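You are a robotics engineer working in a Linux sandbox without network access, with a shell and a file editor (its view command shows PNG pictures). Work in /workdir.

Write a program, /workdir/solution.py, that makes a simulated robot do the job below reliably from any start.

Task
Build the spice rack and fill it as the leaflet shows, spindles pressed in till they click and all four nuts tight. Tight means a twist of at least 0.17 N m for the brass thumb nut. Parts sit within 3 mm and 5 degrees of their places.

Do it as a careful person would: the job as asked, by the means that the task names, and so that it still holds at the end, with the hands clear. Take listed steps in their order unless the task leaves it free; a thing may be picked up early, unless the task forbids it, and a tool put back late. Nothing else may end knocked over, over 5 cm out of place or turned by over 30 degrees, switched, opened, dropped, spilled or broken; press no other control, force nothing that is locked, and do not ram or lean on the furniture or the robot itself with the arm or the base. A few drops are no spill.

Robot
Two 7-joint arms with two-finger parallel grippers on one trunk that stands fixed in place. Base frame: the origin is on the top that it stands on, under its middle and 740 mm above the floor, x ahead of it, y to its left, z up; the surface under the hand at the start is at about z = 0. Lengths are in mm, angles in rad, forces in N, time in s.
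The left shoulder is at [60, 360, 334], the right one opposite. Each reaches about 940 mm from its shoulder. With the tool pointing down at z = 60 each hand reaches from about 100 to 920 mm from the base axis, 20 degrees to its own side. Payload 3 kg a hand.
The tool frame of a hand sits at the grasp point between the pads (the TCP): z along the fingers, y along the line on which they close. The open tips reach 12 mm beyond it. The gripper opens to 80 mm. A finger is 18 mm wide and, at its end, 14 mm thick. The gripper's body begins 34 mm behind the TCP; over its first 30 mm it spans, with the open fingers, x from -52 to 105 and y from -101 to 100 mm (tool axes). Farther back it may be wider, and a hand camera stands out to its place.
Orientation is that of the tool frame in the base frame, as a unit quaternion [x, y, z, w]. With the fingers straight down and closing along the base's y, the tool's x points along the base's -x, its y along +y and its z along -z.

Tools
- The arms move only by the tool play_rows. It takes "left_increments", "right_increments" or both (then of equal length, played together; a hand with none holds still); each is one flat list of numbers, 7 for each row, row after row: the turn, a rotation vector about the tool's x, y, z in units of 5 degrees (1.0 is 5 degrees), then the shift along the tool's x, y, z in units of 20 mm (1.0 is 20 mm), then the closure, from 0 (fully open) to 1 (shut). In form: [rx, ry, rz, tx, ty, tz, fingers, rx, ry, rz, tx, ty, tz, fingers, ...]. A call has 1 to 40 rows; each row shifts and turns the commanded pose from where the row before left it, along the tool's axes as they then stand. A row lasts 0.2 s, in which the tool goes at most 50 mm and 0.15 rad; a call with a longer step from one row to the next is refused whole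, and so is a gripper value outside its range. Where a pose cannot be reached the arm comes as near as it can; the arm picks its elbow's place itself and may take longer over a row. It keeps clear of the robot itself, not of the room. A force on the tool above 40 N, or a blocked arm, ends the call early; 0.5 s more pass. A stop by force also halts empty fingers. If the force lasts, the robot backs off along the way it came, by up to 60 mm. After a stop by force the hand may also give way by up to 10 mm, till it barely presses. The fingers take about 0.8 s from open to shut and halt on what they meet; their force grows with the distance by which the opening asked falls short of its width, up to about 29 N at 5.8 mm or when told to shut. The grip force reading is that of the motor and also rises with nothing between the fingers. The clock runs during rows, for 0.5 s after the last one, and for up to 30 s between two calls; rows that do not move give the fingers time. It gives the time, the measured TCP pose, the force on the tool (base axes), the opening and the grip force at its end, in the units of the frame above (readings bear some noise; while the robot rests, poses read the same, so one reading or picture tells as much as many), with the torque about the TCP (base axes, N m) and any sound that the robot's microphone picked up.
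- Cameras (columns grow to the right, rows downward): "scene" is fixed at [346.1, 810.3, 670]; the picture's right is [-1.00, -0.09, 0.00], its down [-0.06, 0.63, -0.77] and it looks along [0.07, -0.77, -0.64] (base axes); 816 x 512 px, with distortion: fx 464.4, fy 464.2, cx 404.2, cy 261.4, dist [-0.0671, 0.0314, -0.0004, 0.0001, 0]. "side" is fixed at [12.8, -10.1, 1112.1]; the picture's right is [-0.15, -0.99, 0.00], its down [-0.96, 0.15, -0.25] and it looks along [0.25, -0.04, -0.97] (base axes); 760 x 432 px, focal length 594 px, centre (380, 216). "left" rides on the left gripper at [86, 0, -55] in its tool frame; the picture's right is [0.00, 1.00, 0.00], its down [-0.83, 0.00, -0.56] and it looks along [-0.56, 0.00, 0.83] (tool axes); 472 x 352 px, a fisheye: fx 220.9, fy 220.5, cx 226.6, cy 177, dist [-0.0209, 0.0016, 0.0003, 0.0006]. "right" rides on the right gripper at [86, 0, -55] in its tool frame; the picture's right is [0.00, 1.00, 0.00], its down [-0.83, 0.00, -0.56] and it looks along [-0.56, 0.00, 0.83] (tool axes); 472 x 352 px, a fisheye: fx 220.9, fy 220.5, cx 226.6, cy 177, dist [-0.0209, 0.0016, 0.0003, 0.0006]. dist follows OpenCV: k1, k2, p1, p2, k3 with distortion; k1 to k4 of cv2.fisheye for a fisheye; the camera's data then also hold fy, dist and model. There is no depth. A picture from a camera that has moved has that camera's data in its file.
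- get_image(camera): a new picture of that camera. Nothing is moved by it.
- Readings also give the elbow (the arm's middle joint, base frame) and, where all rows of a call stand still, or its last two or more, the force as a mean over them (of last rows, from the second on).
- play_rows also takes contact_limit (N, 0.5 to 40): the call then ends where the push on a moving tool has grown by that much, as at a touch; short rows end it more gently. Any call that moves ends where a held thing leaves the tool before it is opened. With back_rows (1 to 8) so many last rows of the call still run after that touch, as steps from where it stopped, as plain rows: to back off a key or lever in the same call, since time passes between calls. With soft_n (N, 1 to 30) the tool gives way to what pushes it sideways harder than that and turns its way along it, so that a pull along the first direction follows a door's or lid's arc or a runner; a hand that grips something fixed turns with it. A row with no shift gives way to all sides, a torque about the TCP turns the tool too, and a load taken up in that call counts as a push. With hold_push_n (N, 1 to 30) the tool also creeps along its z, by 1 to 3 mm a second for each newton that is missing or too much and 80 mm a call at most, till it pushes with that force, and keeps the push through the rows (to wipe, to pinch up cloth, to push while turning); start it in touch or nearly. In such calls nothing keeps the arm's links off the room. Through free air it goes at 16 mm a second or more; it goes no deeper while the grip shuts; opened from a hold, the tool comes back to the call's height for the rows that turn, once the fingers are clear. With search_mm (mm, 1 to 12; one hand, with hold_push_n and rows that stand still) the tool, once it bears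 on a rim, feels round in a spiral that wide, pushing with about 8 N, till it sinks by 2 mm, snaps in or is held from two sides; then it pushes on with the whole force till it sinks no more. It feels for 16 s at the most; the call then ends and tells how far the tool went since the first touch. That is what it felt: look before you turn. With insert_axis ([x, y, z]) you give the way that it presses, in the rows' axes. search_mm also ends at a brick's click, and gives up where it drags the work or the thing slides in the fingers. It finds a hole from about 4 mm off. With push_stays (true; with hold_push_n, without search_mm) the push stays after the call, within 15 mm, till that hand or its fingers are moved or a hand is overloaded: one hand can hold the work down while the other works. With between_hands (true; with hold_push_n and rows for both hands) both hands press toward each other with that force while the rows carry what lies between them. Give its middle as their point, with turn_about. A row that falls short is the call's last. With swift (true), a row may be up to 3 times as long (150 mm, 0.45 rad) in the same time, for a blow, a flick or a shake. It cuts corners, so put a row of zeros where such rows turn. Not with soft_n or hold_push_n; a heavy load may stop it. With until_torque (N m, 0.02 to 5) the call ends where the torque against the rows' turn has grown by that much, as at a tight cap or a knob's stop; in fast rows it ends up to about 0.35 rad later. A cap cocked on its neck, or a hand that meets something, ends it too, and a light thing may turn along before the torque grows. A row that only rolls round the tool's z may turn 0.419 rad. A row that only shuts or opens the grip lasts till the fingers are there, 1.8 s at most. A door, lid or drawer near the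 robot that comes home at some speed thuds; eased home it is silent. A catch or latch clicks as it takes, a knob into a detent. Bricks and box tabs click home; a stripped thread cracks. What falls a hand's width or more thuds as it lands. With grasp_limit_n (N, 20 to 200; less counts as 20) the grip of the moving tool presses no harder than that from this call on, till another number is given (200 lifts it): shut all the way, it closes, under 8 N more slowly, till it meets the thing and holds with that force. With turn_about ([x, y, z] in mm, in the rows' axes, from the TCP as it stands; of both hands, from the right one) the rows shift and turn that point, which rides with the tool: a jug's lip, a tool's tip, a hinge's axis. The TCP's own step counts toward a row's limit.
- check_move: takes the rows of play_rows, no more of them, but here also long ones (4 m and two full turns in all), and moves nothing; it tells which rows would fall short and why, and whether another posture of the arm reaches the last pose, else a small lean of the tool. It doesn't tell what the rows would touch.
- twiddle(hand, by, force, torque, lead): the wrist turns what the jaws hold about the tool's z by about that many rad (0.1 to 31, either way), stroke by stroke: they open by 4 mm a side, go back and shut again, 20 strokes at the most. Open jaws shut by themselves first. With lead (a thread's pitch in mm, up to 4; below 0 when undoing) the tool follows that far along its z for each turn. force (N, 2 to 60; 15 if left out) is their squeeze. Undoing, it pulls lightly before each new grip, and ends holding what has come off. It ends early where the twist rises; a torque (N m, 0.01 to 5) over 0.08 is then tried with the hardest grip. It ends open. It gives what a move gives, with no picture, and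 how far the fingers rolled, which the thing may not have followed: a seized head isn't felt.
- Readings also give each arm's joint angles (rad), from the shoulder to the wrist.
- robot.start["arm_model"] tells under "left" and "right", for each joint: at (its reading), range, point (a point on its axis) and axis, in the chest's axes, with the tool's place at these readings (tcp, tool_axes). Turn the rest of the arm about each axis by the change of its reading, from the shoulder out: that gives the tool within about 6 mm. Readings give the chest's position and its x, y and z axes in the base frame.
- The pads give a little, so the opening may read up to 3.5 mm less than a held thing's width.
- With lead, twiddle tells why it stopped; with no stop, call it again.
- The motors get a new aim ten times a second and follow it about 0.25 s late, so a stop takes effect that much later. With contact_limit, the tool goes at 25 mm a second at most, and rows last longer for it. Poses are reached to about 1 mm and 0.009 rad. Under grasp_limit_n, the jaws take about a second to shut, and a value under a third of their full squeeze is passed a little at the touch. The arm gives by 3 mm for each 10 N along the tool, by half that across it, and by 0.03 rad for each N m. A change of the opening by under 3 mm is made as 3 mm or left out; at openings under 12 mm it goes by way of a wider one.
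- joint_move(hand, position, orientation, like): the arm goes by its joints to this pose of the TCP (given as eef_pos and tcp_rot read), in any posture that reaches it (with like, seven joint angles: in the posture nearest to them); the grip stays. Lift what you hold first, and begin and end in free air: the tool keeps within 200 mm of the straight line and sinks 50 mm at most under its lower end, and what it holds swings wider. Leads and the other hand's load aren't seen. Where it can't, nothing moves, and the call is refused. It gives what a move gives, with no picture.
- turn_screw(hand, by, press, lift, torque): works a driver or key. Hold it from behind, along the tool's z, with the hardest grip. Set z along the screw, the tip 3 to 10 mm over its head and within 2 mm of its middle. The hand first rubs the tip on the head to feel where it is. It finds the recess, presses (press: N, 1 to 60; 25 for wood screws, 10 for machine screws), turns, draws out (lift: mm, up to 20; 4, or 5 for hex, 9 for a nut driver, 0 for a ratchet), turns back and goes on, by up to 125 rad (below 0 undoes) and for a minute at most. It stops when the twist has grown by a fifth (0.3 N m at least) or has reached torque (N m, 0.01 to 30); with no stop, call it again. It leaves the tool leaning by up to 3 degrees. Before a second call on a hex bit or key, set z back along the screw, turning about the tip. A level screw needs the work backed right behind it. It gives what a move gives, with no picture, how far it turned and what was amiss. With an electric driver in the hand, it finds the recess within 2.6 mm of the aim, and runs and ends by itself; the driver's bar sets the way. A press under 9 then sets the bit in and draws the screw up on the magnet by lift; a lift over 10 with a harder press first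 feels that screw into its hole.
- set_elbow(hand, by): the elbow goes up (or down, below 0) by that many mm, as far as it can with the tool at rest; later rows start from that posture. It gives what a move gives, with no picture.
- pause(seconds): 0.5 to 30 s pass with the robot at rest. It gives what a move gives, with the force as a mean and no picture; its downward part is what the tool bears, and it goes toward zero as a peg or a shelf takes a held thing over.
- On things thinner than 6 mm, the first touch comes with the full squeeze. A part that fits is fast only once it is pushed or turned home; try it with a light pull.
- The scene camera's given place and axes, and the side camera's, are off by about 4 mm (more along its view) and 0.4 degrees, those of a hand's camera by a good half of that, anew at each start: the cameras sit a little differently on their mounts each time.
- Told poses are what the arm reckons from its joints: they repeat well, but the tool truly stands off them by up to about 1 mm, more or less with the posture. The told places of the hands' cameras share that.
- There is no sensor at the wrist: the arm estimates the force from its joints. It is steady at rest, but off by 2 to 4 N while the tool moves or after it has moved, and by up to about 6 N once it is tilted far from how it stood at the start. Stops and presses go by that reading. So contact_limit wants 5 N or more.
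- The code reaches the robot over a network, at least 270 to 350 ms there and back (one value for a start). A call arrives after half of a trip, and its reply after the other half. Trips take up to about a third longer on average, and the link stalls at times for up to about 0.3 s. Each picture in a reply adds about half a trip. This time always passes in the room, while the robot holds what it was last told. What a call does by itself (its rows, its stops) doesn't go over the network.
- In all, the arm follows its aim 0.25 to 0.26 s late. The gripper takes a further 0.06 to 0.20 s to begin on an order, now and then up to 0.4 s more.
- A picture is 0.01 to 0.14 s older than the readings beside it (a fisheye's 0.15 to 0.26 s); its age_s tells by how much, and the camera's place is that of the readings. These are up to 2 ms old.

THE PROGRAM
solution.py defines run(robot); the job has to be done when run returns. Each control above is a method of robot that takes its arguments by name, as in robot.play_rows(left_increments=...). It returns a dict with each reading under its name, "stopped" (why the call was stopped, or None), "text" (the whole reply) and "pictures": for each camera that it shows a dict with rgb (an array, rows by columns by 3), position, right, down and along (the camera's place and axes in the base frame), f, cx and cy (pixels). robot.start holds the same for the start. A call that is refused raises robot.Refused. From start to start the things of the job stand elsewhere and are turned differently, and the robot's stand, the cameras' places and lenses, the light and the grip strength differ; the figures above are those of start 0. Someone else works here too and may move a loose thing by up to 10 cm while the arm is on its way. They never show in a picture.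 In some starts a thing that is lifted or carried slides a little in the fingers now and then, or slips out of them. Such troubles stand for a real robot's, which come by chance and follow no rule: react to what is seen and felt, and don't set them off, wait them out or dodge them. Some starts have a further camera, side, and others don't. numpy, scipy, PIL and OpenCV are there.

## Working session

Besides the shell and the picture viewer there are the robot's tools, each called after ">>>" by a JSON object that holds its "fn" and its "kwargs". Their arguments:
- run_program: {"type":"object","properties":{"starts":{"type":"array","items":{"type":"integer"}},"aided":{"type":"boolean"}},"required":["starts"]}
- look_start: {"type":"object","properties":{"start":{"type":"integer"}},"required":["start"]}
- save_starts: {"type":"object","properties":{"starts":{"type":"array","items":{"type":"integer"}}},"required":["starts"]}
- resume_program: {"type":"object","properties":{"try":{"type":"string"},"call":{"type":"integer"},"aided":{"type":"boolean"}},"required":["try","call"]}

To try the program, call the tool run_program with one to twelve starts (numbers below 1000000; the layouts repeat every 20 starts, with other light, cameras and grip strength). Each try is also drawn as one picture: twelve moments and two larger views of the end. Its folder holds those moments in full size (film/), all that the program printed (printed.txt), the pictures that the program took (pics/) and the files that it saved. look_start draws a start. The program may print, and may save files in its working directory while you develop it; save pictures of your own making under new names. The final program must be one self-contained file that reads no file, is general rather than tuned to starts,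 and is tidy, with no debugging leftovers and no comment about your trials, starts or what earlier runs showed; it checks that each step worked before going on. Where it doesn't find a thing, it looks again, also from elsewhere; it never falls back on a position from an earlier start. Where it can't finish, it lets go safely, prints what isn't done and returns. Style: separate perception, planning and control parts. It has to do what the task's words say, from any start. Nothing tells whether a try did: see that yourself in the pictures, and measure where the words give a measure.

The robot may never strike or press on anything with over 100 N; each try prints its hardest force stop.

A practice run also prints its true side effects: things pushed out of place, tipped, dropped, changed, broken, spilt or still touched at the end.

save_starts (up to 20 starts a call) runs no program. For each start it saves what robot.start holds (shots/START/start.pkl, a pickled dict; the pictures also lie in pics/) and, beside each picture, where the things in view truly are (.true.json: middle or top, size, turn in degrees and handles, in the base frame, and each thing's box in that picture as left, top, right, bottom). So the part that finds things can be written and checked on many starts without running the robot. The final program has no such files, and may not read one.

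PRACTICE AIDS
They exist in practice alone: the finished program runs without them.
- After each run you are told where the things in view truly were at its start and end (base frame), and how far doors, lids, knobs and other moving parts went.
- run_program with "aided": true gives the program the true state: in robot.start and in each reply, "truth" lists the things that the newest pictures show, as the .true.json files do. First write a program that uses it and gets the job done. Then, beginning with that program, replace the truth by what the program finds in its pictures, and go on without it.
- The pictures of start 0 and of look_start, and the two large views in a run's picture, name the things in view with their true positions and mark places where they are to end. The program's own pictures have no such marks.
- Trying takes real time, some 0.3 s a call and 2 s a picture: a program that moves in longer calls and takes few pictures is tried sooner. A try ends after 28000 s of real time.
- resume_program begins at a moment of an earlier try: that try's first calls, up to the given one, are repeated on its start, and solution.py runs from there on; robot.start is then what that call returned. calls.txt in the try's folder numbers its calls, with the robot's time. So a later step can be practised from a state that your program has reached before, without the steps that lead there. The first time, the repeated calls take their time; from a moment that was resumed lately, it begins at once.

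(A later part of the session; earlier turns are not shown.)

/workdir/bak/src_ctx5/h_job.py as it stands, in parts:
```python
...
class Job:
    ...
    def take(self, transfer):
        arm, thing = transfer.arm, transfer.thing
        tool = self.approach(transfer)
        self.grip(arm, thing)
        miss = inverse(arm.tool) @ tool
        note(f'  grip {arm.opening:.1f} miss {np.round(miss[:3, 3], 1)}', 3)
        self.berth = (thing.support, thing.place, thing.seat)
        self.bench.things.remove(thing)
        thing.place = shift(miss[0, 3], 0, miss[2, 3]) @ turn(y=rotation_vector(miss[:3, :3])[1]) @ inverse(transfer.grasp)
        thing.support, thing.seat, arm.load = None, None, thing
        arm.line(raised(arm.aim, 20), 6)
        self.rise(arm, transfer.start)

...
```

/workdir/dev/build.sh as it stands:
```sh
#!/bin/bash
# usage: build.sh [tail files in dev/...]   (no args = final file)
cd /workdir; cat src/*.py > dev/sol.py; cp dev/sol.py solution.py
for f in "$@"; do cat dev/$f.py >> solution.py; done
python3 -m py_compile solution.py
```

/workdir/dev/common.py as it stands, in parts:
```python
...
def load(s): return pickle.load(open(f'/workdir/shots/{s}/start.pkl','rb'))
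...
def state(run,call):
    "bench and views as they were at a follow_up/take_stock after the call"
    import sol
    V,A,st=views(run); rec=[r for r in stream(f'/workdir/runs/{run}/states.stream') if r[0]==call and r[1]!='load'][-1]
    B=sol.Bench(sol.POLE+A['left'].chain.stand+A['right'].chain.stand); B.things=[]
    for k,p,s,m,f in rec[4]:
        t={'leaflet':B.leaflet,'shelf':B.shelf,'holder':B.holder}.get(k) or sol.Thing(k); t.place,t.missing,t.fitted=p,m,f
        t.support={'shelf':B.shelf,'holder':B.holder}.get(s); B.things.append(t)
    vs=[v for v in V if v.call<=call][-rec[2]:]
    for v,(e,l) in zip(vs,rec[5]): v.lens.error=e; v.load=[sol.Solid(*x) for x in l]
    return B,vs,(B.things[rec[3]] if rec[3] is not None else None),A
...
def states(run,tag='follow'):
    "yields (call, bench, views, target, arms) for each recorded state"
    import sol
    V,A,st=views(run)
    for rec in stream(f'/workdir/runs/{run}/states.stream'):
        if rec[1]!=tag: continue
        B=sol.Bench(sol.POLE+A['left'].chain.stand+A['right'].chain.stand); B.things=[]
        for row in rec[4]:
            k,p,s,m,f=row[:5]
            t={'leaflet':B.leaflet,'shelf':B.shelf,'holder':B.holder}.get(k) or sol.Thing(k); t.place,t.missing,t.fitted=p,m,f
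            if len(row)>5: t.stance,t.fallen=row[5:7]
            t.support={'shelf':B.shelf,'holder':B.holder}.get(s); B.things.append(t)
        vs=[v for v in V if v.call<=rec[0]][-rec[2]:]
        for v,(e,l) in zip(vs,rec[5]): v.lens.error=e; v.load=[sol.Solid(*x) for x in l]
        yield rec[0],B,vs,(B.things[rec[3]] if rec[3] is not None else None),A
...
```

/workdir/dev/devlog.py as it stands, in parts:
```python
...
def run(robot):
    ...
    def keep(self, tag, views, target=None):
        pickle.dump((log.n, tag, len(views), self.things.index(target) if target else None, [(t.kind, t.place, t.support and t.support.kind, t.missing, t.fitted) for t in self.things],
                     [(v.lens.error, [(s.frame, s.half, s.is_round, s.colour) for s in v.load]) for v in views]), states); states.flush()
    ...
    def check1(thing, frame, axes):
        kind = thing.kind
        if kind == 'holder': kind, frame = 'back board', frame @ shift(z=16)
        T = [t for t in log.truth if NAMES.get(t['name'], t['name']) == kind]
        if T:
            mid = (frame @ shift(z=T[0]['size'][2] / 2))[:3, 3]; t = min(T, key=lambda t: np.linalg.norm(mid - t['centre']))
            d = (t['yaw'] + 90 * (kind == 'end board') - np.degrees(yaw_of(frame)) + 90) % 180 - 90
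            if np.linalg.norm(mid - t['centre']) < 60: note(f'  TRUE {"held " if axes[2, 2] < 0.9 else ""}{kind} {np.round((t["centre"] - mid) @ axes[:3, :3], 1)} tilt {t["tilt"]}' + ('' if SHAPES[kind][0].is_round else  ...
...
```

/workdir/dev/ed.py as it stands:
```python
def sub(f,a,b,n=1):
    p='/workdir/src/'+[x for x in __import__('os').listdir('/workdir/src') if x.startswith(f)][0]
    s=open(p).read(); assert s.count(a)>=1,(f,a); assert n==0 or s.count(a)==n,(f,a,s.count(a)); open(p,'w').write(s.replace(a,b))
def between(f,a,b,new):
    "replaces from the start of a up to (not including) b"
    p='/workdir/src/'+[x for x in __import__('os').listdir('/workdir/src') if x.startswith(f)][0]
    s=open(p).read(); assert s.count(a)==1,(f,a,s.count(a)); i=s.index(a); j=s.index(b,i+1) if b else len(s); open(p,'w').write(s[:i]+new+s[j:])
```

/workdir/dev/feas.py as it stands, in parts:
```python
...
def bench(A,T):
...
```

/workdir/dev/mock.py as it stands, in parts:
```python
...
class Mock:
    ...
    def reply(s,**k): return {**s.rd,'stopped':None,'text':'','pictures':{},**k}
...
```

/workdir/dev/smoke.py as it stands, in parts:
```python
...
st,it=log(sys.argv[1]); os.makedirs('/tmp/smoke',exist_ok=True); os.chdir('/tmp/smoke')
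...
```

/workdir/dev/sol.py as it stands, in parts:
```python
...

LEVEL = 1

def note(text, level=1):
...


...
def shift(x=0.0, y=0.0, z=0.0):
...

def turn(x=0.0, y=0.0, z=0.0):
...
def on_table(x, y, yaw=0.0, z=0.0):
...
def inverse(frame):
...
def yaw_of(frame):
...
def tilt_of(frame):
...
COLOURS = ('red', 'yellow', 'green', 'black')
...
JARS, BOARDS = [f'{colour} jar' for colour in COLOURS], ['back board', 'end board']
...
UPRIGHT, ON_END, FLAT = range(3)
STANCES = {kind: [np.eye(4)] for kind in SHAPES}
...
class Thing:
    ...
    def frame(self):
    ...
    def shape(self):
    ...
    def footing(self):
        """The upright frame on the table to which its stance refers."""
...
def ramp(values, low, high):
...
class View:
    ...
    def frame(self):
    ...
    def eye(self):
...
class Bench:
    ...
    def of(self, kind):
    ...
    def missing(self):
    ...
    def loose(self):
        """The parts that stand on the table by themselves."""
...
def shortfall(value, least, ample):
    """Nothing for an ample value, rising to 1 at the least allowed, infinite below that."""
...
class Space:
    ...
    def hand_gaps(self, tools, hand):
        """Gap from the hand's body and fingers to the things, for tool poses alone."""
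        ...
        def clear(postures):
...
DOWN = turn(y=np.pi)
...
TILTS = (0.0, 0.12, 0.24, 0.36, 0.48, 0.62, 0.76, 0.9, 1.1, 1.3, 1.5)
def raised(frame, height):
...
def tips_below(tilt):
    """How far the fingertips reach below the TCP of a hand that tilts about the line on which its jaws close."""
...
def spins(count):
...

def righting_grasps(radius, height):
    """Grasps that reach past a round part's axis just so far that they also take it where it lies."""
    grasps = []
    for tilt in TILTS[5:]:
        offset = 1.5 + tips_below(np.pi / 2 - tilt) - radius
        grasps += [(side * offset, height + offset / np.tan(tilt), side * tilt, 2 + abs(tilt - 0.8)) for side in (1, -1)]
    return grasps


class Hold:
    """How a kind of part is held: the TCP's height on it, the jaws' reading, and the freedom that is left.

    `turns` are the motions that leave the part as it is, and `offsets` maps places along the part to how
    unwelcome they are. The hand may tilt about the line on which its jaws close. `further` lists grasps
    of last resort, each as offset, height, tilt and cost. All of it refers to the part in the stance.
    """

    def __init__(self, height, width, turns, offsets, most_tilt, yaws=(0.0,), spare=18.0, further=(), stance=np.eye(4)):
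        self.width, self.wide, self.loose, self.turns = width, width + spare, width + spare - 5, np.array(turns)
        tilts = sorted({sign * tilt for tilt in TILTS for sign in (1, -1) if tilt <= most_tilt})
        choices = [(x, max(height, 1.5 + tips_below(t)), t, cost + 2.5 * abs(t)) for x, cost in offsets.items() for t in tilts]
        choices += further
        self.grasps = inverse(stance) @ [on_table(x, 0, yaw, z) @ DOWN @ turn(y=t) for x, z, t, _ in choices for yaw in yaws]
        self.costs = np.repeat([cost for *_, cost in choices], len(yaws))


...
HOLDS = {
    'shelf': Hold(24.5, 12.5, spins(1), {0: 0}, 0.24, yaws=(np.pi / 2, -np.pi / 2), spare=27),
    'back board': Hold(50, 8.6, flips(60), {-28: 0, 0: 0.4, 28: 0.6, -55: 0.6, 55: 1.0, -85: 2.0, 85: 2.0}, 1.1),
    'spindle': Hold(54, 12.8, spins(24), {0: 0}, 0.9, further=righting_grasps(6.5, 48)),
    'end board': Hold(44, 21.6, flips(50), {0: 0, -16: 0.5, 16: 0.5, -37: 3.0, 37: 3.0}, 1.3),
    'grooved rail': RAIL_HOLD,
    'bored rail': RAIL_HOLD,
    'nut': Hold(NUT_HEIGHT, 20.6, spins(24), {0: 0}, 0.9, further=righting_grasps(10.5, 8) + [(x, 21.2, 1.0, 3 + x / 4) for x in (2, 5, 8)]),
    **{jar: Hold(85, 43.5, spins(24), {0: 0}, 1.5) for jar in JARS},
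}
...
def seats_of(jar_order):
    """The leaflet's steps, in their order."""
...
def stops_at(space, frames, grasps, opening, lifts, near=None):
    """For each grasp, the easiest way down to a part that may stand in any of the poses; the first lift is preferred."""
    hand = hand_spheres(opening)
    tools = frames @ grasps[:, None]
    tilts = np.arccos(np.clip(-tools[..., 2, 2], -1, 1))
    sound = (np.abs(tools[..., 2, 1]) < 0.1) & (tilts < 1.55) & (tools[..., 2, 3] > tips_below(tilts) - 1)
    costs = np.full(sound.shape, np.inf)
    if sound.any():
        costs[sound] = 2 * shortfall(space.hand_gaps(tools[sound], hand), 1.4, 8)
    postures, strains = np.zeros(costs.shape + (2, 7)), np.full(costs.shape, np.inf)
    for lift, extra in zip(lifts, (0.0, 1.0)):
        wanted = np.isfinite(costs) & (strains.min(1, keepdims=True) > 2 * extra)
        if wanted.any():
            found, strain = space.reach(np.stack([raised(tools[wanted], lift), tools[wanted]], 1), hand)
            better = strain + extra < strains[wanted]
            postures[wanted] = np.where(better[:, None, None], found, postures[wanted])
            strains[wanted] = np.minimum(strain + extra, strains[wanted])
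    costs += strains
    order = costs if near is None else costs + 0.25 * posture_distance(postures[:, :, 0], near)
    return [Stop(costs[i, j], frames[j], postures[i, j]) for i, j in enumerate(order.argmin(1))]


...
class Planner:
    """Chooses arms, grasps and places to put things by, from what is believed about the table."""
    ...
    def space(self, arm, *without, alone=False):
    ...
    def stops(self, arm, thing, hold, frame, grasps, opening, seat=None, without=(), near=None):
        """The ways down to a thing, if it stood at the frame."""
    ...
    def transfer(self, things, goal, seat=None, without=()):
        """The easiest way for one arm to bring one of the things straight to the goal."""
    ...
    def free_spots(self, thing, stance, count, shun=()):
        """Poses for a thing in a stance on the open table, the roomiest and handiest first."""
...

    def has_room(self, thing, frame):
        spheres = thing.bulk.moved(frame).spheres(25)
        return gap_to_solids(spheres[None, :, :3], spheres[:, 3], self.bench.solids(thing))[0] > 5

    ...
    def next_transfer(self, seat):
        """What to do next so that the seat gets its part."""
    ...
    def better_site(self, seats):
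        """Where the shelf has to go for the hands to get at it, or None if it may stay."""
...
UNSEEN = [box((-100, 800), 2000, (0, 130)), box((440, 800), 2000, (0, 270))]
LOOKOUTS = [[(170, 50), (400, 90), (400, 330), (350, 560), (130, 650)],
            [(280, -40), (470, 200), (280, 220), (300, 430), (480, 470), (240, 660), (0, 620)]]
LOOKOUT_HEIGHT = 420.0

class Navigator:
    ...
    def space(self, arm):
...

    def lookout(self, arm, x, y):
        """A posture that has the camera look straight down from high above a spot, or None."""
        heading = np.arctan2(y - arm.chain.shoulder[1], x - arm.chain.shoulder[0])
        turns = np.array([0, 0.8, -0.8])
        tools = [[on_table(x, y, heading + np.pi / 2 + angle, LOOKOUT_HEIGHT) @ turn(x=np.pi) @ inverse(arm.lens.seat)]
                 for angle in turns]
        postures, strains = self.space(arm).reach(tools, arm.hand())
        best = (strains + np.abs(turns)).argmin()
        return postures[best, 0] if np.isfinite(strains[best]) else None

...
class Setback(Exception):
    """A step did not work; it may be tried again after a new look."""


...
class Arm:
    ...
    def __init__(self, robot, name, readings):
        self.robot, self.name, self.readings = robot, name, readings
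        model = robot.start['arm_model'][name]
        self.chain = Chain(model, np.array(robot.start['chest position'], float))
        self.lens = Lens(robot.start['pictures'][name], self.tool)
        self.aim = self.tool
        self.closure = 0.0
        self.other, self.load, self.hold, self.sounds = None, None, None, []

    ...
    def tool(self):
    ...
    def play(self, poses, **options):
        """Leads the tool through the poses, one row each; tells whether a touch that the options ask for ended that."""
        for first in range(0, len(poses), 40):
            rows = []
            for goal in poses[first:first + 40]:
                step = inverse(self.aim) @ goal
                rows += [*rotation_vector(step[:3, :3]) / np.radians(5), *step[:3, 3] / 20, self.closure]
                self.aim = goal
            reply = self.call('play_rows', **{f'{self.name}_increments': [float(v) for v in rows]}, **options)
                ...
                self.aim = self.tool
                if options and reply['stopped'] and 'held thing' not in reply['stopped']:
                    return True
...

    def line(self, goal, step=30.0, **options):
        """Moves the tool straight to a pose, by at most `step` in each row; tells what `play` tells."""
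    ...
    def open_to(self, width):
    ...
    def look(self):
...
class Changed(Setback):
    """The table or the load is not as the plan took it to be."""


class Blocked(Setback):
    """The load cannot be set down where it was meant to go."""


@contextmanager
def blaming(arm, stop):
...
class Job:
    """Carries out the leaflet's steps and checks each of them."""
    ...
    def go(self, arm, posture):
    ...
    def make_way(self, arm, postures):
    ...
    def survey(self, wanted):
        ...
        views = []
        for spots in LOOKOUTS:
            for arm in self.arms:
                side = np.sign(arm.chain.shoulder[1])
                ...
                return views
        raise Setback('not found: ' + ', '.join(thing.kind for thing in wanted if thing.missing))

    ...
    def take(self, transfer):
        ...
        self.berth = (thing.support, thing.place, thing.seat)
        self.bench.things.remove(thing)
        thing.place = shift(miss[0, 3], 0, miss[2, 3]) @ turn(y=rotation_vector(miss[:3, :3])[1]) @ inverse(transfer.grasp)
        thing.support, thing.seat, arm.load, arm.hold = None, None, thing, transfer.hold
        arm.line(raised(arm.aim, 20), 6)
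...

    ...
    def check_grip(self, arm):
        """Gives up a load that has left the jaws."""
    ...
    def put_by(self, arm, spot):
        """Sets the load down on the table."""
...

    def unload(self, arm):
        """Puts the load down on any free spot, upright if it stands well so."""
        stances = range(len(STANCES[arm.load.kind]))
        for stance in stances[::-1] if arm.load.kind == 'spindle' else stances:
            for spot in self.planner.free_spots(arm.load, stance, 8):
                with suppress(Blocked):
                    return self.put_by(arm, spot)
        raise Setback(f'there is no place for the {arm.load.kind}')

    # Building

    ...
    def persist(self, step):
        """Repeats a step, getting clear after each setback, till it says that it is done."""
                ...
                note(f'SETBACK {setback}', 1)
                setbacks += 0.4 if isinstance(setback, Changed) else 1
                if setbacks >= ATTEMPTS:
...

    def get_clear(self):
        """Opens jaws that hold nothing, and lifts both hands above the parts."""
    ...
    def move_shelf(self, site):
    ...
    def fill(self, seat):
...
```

```bash
cd /workdir/dev && python3 - <<'E'
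from ed import *
sub('g_',"if options and reply['stopped'] and 'held thing' not in reply['stopped']:","if options and reply['stopped'] and not any(word in reply['stopped'] for word in ('held thing', 'blocked')):")
sub('g_','self.other, self.load, self.hold, self.sounds = None, None, None, []','self.other, self.sounds = None, []\n        self.load, self.hold, self.taken_from = None, None, None')
sub('h_','''        self.bench.things.remove(thing)
''','''        arm.hold, arm.taken_from = transfer.hold, None if thing.support else thing.place
        self.bench.things.remove(thing)
''')
sub('h_','thing.support, thing.seat, arm.load, arm.hold = None, None, thing, transfer.hold','thing.support, thing.seat, arm.load = None, None, thing')
between('h_','    def unload(','    # Building','''    def unload(self, arm):
        """Puts the load down on any free spot."""
        for spot in self.planner.spots_for_load(arm):
            with suppress(Blocked):
                return self.put_by(arm, spot)
        raise Setback(f'there is no place for the {arm.load.kind}')

''')
sub('f_','''    def has_room(''','''    def spots_for_load(self, arm):
        """Where an arm can set down what it holds, the easiest first; a spindle is best laid down, all else stood up."""
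        thing = arm.load
        spots = [] if arm.taken_from is None else [(4.0, arm.taken_from)]
        for stance in range(len(STANCES[thing.kind])):
            unwelcome = 3.0 * ((stance == UPRIGHT) == (thing.kind == 'spindle'))
            spots += [(unwelcome + 0.15 * rank, spot) for rank, spot in enumerate(self.free_spots(thing, stance, 12))]
        costs = [cost + self.stops(arm, thing, arm.hold, spot, inverse(thing.place)[None], arm.hold.loose)[0].cost
                 for cost, spot in spots]
        return [spots[i][1] for i in np.argsort(costs) if np.isfinite(costs[i])]

    def has_room(''')
s=open('devlog.py').read().replace('t.missing, t.fitted) for','t.missing, t.fitted, t.fallen) for')
s=s.replace("mid = (frame @ shift(z=T[0]['size'][2] / 2))[:3, 3]","mid = (frame @ shift(z=T[0]['size'][2] / 2))[:3, 3]")
open('devlog.py','w').write(s)
s=open('common.py').read().replace("if len(row)>5: t.stance,t.fallen=row[5:7]","t.fallen=len(row)>5 and row[5]")
s=s.replace("for k,p,s,m,f in rec[4]:\n","for k,p,s,m,f,*fl in rec[4]:\n").replace("t.place,t.missing,t.fitted=p,m,f\n        t.support={'shelf':B.shelf,'holder':B.holder}.get(s); B.things.append(t)\n    vs=[v for v in V if v.call<=call]","t.place,t.missing,t.fitted=p,m,f; t.fallen=bool(fl and fl[0])\n        t.support={'shelf':B.shelf,'holder':B.holder}.get(s); B.things.append(t)\n    vs=[v for v in V if v.call<=call]")
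open('common.py','w').write(s)
E
./build.sh devlog; cat > q.py <<'E'
import sol,time
from common import *
from sol import *
sol.LEVEL=3
B,vs,t,A=state('025_start19',473); P=Planner(list(A.values()),B)
for x in B.things:
    if x.fitted: x.seat=None
seat=seats_of(COLOURS)[11]
t0=time.time(); T=P.next_transfer(seat); print(time.time()-t0)
print(T.arm.name,T.cost,T.start.cost,T.end.cost,T.seat,np.round(T.goal[:3,3]),tilt_of(DOWN@T.grasp),np.round(T.start.postures,2),np.round(T.end.postures,2))
E
python3 q.py; python3 smoke.py 025_start13 70
```

```text
11.23751425743103
left 14.473967990018394 5.303947218199942 4.1700207718184545 <sol.Seat object at 0x7fa305d1ae40> [380. 260.  78.] 0.9999999999999997 [[-0.87  0.22  0.11  2.89  0.    1.03  0.03]
 [-0.87  0.38  0.09  2.84 -0.02  0.91  0.04]] [[ 0.72  0.36 -0.28  2.24 -0.15  1.53 -0.21]
 [ 0.71  0.45 -0.27  2.23 -0.13  1.45 -0.21]]
diverged/ended at 72 joint_move vs joint_move
```

```bash
cd /workdir/dev && python3 - <<'E'
from ed import *
sub('g_','''    """A step did not work; it may be tried again after a new look."""
''','''    """A step did not work; it may be tried again after a new look. `weight` tells how many attempts that uses up."""
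    weight = 1.0
''')
sub('h_','''    """The table or the load is not as the plan took it to be."""
''','''    """The table or the load is not as the plan took it to be."""
    weight = 0.4


class Lost(Setback):
    """A look over the whole table did not show a thing."""
    weight = 2.5
''')
sub('h_',"raise Setback('not found: '","raise Lost('not found: '")
sub('h_','setbacks += 0.4 if isinstance(setback, Changed) else 1','setbacks += setback.weight')
sub('h_','''        for spots in LOOKOUTS:
''','''        for spots in self.navigator.lookouts():
''')
sub('f_','''    def lookout(self''','''    def lookouts(self):
        """Two rounds of spots to look from; the second differs each time."""
        return LOOKOUTS, FURTHER_LOOKOUTS + self.random.uniform(-35, 35, np.shape(FURTHER_LOOKOUTS))

    def lookout(self''')
between('f_','LOOKOUTS = [[','LOOKOUT_HEIGHT =','''LOOKOUTS = [(170, 50), (400, 90), (400, 330), (350, 560), (130, 650)]
FURTHER_LOOKOUTS = [(280, -40), (470, 200), (280, 220), (300, 430), (480, 470), (240, 660), (0, 620)]
''')
E
cat > inject.py <<'E'


_take = Job.take; _rng = None; _count = {}
ATTEMPTS = 5
CHANCE = {'back board': .4, 'spindle': .6, 'end board': .3, 'nut': .5, **{j: .6 for j in JARS}}
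def take(self, transfer):
    global _rng
    _rng = _rng or np.random.default_rng(int(self.arms[0].lens.focal[0] * 1000))
    thing, arm = transfer.thing, transfer.arm
    first = thing.stance == UPRIGHT and not getattr(thing, 'tested', False) and transfer.seat is not None
    _take(self, transfer)
    if first:
        thing.tested = True
    if not first or _rng.uniform() > CHANCE.get(thing.kind, 0): return
    spots = self.planner.free_spots(thing, UPRIGHT, 14)
    for i in _rng.permutation(len(spots)):
        stop = self.planner.stops(arm, thing, arm.hold, spots[i], inverse(thing.place)[None], arm.hold.loose)[0]
        if stop.cost < 2: break
    else: return
    self.make_way(arm, stop.postures); self.go(arm, stop.postures[0])
    with suppress(Setback):
        tilt = turn(x=0.42) if thing.kind in BOARDS else turn(y=_rng.uniform(.5, .9)) if thing.kind != 'nut' else turn(y=_rng.uniform(.6, 1.1))
        arm.line(raised(arm.aim, _rng.uniform(-50, 10) if thing.kind != 'nut' else _rng.uniform(-50, 30)) @ tilt)
    note(f'INJECT {thing.kind} at {np.round(arm.tool[:3, 3])}', 2)
    arm.open_to(80); arm.play([arm.aim] * 3); arm.open_to(0)
    self.check_grip(arm)
Job.take = take
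_persist = Job.persist
def work(self):
    self.persist(self.get_bearings)
    site = self.planner.better_site(self.seats)
    with suppress(Setback):
        if site is not None: self.persist(lambda: self.move_shelf(site))
        self.persist(self.free_parts)
    broken = False
    for i, seat in enumerate(self.seats):
        if broken and 'rail' in seat.kind: continue
        self.get_clear()
        try: self.persist(lambda: self.fill(seat))
        except Setback as e:
            note(f'GAVE UP {seat.kind}: {e}', 1)
            for arm in self.arms:
                self.get_clear()
                if arm.load: arm.open_to(70); arm.load = None
            for t in self.bench.missing(): self.bench.things.remove(t)
            for t in self.bench.loose():
                if t.stance != UPRIGHT: t.fitted = True
            if 3 < i < 8: broken = True; Job.run_down = Job.tighten = lambda *a: None
        self.misfits = 0
        for arm in self.arms: arm.chain.failed.clear()
Job.work = work
E
sed -i 's/^LEVEL = 1/LEVEL = 0/' ../src/a_geometry.py; ./build.sh devlog inject; python3 smoke.py 025_start13 70; cat > q.py <<'E'
import sol,time
from common import *
from sol import *
sol.LEVEL=3
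def show(tag,P,seat):
    t0=time.time(); T=P.next_transfer(seat)
    print(tag,'%.0fs'%(time.time()-t0),T and (T.arm.name,np.round([T.cost,T.start.cost,T.end.cost],1),bool(T.seat),np.round(T.goal[:3,3]),'tilts',np.round([tilt_of(DOWN@T.start.frame@T.grasp),tilt_of(DOWN@T.end.frame@T.grasp)],2)))
S=seats_of(COLOURS); rng=np.random.default_rng(0)
for kind,si,stance,run in (('spindle',1,1,'025_start13'),('nut',8,1,'025_start13'),('red jar',12,1,'025_start13'),('end board',4,2,'025_start13'),('end board',4,1,'025_start13'),('back board',0,2,'025_start13'),('back board',0,1,'025_start13')):
    for call,B,vs,t,A in states(run):
        if sum(x.fitted for x in B.things)==si and len(B.things)==19: break
    P=Planner(list(A.values()),B); x=[x for x in B.of(kind) if not x.fitted][0]; x.support=None; x.place=np.eye(4)
    spots=P.free_spots(x,stance,40)
    for i in rng.choice(len(spots),3,False):
        x.place=spots[i]; show(f'{kind} {stance} {np.round(x.footing[:2,3])} {np.degrees(yaw_of(x.footing)):.0f}',P,S[si])
E
python3 q.py
```

```text
diverged/ended at 72 joint_move vs joint_move
spindle 1 [380. 100.] -45 14s ('left', array([1.7, 0.1, 0.8]), False, array([160.,  40.,   0.]), 'tilts', array([0.12, 0.12]))
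spindle 1 [500. -60.] -90 18s ('right', array([0.1, 0. , 0.1]), True, array([ 375., -123.,    8.]), 'tilts', array([0., 0.]))
spindle 1 [280. -20.] -180 3s ('right', array([4.1, 0.6, 0.9]), False, array([166.,  20.,   6.]), 'tilts', array([0.27, 0.27]))
nut 1 [340.  20.] 0 1s ('left', array([7.4, 0.2, 5. ]), True, array([ 174., -136.,   78.]), 'tilts', array([0.47, 1.1 ]))
nut 1 [340.  20.] -45 2s ('left', array([8.4, 1.2, 5. ]), True, array([ 174., -136.,   78.]), 'tilts', array([0.47, 1.1 ]))
nut 1 [340.  20.] 45 1s ('left', array([7.6, 0.4, 5. ]), True, array([ 174., -136.,   78.]), 'tilts', array([0.47, 1.1 ]))
red jar 1 [340.  20.] 135 1s ('right', array([2.3, 0.6, 0.2]), False, array([320.,  60.,   0.]), 'tilts', array([0.95, 0.62]))
red jar 1 [380. 180.] -45 1s ('left', array([3. , 0.1, 0.2]), False, array([320.,  60.,   0.]), 'tilts', array([0.47, 1.1 ]))
red jar 1 [360.   0.] -90 22s None
end board 2 [520. 220.] 0 1s ('right', array([1.8, 0. , 1.4]), False, array([225.,  20.,  48.]), 'tilts', array([0.12, 1.45]))
end board 2 [400. 100.] 90 1s ('right', array([2. , 0.4, 0.8]), False, array([225.,  20.,  48.]), 'tilts', array([0.36, 1.21]))
end board 2 [160.  20.] -90 1s ('right', array([3. , 0.5, 0.6]), False, array([225.,  20.,  48.]), 'tilts', array([0.76, 0.81]))
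end board 1 [280. -20.] 0 2s ('right', array([3.2, 0.2, 0.6]), False, array([380., 120.,   0.]), 'tilts', array([0.81, 0.76]))
end board 1 [260.   0.] -135 2s ('right', array([3.6, 0.6, 0.6]), False, array([380., 120.,   0.]), 'tilts', array([0.81, 0.76]))
end board 1 [400. 120.] -180 10s ('right', array([2.8, 0.6, 0.3]), False, array([178.,  38.,  48.]), 'tilts', array([0.81, 0.81]))
back board 2 [440. 220.] -135 3s ('right', array([0.6, 0. , 0.3]), False, array([341.,  19., 113.]), 'tilts', array([0.12, 1.45]))
back board 2 [280. 180.] 135 3s ('right', array([0.7, 0.1, 0.3]), False, array([341.,  19., 113.]), 'tilts', array([0.12, 1.45]))
back board 2 [320. 140.] 45 3s ('right', array([0.6, 0. , 0.3]), False, array([341.,  19., 113.]), 'tilts', array([0.12, 1.45]))
back board 1 [320.  40.] 45 0s ('right', array([1.2, 0.1, 0.3]), True, array([ 321., -109.,   12.]), 'tilts', array([1.45, 0.12]))
back board 1 [200.  60.] 90 0s ('left', array([1.5, 0.4, 0.2]), True, array([ 321., -109.,   12.]), 'tilts', array([1.45, 0.12]))
back board 1 [340.  40.] 90 0s ('left', array([1.1, 0.2, 0.2]), True, array([ 321., -109.,   12.]), 'tilts', array([1.45, 0.12]))
```

```bash
cd /workdir/dev && cat > q.py <<'E'
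import sol,time
from common import *
from sol import *
np.set_printoptions(linewidth=200,suppress=True)
sol.LEVEL=3
S=seats_of(COLOURS); rng=np.random.default_rng(0)
for kind,si,stance,run,poses in (('spindle',1,1,'025_start13',[(380,100,-45),(500,-60,-90),(280,-20,180)]),('red jar',12,1,'025_start13',[(360,0,-90)])):
    for call,B,vs,t,A in states(run):
        if sum(x.fitted for x in B.things)==si and len(B.things)==19: break
    P=Planner(list(A.values()),B); x=[x for x in B.of(kind) if not x.fitted][0]; x.support=None; h=HOLDS[kind]
    G=h.grasps[-12:]; print(np.round([np.arctan2(-g[0,2],-g[2,2]) for g in G],2))
    for a in A.values(): print('end',a.name,np.round([s.cost for s in P.stops(a,x,h,B.shelf.frame@S[si].place,G,h.loose,S[si])],1))
    for p in poses:
        x.place=on_table(p[0],p[1],np.radians(p[2]))@STANCES[kind][stance]
        for a in A.values(): print(p,a.name,np.round([s.cost for s in P.stops(a,x,h,x.frame,G,h.wide)],1))
    print([(t.kind,np.round(t.frame[:2,3]).tolist()) for t in B.things if t.support is None],np.degrees(yaw_of(B.shelf.frame)))
E
python3 q.py
```

```text
[ 0.62 -0.62  0.76 -0.76  0.9  -0.9   1.1  -1.1   1.3  -1.3   1.5  -1.5 ]
end left [0.1 0.1 0.4 0.4 0.4 0.5 1.3 inf inf inf inf inf]
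end right [0.2 0.2 0.1 0.1 0.1 0.2 0.5 inf inf inf inf inf]
(380, 100, -45) left [inf inf inf inf inf inf inf inf inf inf inf inf]
(380, 100, -45) right [inf inf inf inf inf inf inf inf inf inf inf inf]
(500, -60, -90) left [inf inf inf inf inf inf inf inf inf inf inf inf]
(500, -60, -90) right [inf inf inf inf inf inf inf inf inf inf inf inf]
(280, -20, 180) left [inf inf inf inf inf inf inf inf 0.4 0.4 0.1 0.2]
(280, -20, 180) right [inf inf inf inf inf inf inf inf 0.6 0.6 0.9 0.7]
[('leaflet', [565.0, -106.0]), ('red jar', [221.0, -640.0]), ('yellow jar', [473.0, 39.0]), ('green jar', [227.0, -431.0]), ('black jar', [376.0, -323.0]), ('shelf', [310.0, -141.0]), ('holder', [451.0, -465.0]), ('spindle', [314.0, -20.0]), ('grooved rail', [419.0, 314.0]), ('bored rail', [275.0, 207.0]), ('end board', [193.0, -334.0]), ('end board', [345.0, 12.0]), ('nut', [289.0, 72.0]), ('nut', [202.0, 104.0]), ('nut', [270.0, 130.0]), ('nut', [507.0, 132.0])] 161.36376379705288
[-0.12 -0.    0.12  0.24  0.36  0.48  0.62  0.76  0.9   1.1   1.3   1.5 ]
end left [0.2 0.1 0.2 0.2 0.2 0.2 0.3 0.3 0.4 inf 6.7 inf]
end right [0.3 0.2 0.2 0.2 0.3 0.3 0.3 0.2 0.3 4.1 inf inf]
(360, 0, -90) left [inf inf inf inf inf inf inf inf inf inf inf inf]
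(360, 0, -90) right [inf inf inf inf inf inf inf inf inf inf inf inf]
[('leaflet', [565.0, -106.0]), ('red jar', [360.0, 46.0]), ('yellow jar', [474.0, 41.0]), ('green jar', [228.0, -430.0]), ('black jar', [376.0, -323.0]), ('shelf', [320.0, -148.0]), ('holder', [452.0, -464.0])] 151.78737758506782
```

```bash
cd /workdir/dev && python3 - <<'E'
from ed import *
between('f_','def righting_grasps','class Hold','''def lying_grasps(radius, height, lower_height):
    """Grasps that take a round part where it lies: most of them can stand it up, the others only move it."""
    choices = [(height, tilt, 2 + abs(tilt - 0.8)) for tilt in TILTS[5:]] + [(lower_height, tilt, 3.5) for tilt in (1.57, 1.95, 2.3)]
    grasps = []
    for z, tilt, cost in choices:
        offset = max(1.5 + tips_below(np.pi / 2 - tilt) - radius, 0)
        grasps += [(side * offset, z + offset / np.tan(tilt), side * tilt, cost) for side in (1, -1)]
    return grasps


''')
sub('f_','righting_grasps(6.5, 48)','lying_grasps(6.5, 48, 24)')
sub('f_','righting_grasps(10.5, 8)','lying_grasps(10.5, 8, 7)')
sub('f_','Hold(85, 43.5, spins(24), {0: 0}, 1.5)','Hold(85, 43.5, spins(24), {0: 0}, 0.48, further=lying_grasps(22, 85, 25))')
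sub('f_','costs[sound] = 2 * shortfall(space.hand_gaps(tools[sound], hand), 1.4, 8)','costs[sound] = 2 * shortfall(space.hand_gaps(tools[sound], hand), 1.4, 8) + 2 * ramp(tilts[sound], 0.9, 1.5)')
E
./build.sh devlog inject; python3 smoke.py 025_start13 70; python3 - <<'E'
from sol import *
np.set_printoptions(linewidth=200,suppress=True)
for k in ('spindle','nut','red jar'):
    h=HOLDS[k]; print(k,[(round(float(np.arctan2(-g[0,2],-g[2,2])),2),round(float(g[0,3]),1),round(float(g[2,3]),1),round(float(c),1)) for g,c in zip(h.grasps,h.costs) if -g[0,2]>0.3])
E
```

```text
diverged/ended at 72 joint_move vs joint_move
spindle [(0.36, 0.0, 54.0, 0.9), (0.48, 0.0, 54.0, 1.2), (0.62, 0.0, 54.0, 1.6), (0.76, 0.0, 54.0, 1.9), (0.9, 0.0, 54.0, 2.2), (0.62, 9.3, 61.0, 2.2), (0.76, 9.8, 58.3, 2.0), (0.9, 10.0, 55.9, 2.1), (1.1, 9.8, 53.0, 2.3), (1.3, 9.0, 50.5, 2.5), (1.5, 7.6, 48.5, 2.7), (1.57, 7.0, 24.0, 3.5), (1.95, 9.5, 20.2, 3.5), (2.3, 9.9, 15.1, 3.5)]
nut [(0.36, 0.0, 15.9, 0.9), (0.48, 0.0, 16.3, 1.2), (0.62, 0.0, 16.5, 1.6), (0.76, 0.0, 16.4, 1.9), (0.9, 0.0, 16.0, 2.2), (0.62, 5.3, 15.4, 2.2), (0.76, 5.8, 14.1, 2.0), (0.9, 6.0, 12.8, 2.1), (1.1, 5.8, 10.9, 2.3), (1.3, 5.0, 9.4, 2.5), (1.5, 3.6, 8.3, 2.7), (1.57, 3.0, 7.0, 3.5), (1.95, 5.5, 4.8, 3.5), (2.3, 5.9, 1.7, 3.5), (1.0, 2.0, 21.2, 3.5), (1.0, 5.0, 21.2, 4.2), (1.0, 8.0, 21.2, 5.0)]
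red jar [(0.36, 0.0, 85.0, 0.9), (0.48, 0.0, 85.0, 1.2), (0.62, 0.0, 85.0, 2.2), (0.76, 0.0, 85.0, 2.0), (0.9, 0.0, 85.0, 2.1), (1.1, 0.0, 85.0, 2.3), (1.3, 0.0, 85.0, 2.5), (1.5, 0.0, 85.0, 2.7), (1.57, 0.0, 25.0, 3.5), (1.95, 0.0, 25.0, 3.5), (2.3, 0.0, 25.0, 3.5)]
```

```bash
cd /workdir/dev && python3 - <<'E'
from ed import *
between('f_','    sound = (np.abs(tools','    postures, strains = np.zeros(costs','''    costs = 6 * shortfall(tools[..., 2, 3] - tips_below(tilts), -1, 1.4) + 2 * ramp(tilts, 0.9, 1.5)
    costs[(np.abs(tools[..., 2, 1]) > 0.1) | (tilts > 1.55)] = np.inf
    sound = np.isfinite(costs)
    if sound.any():
        costs[sound] += 2 * shortfall(space.hand_gaps(tools[sound], hand), 1.4, 8)
''')
E
./build.sh devlog inject; python3 smoke.py 025_start13 110
```

```text
diverged/ended at 86 get_image vs joint_move
```

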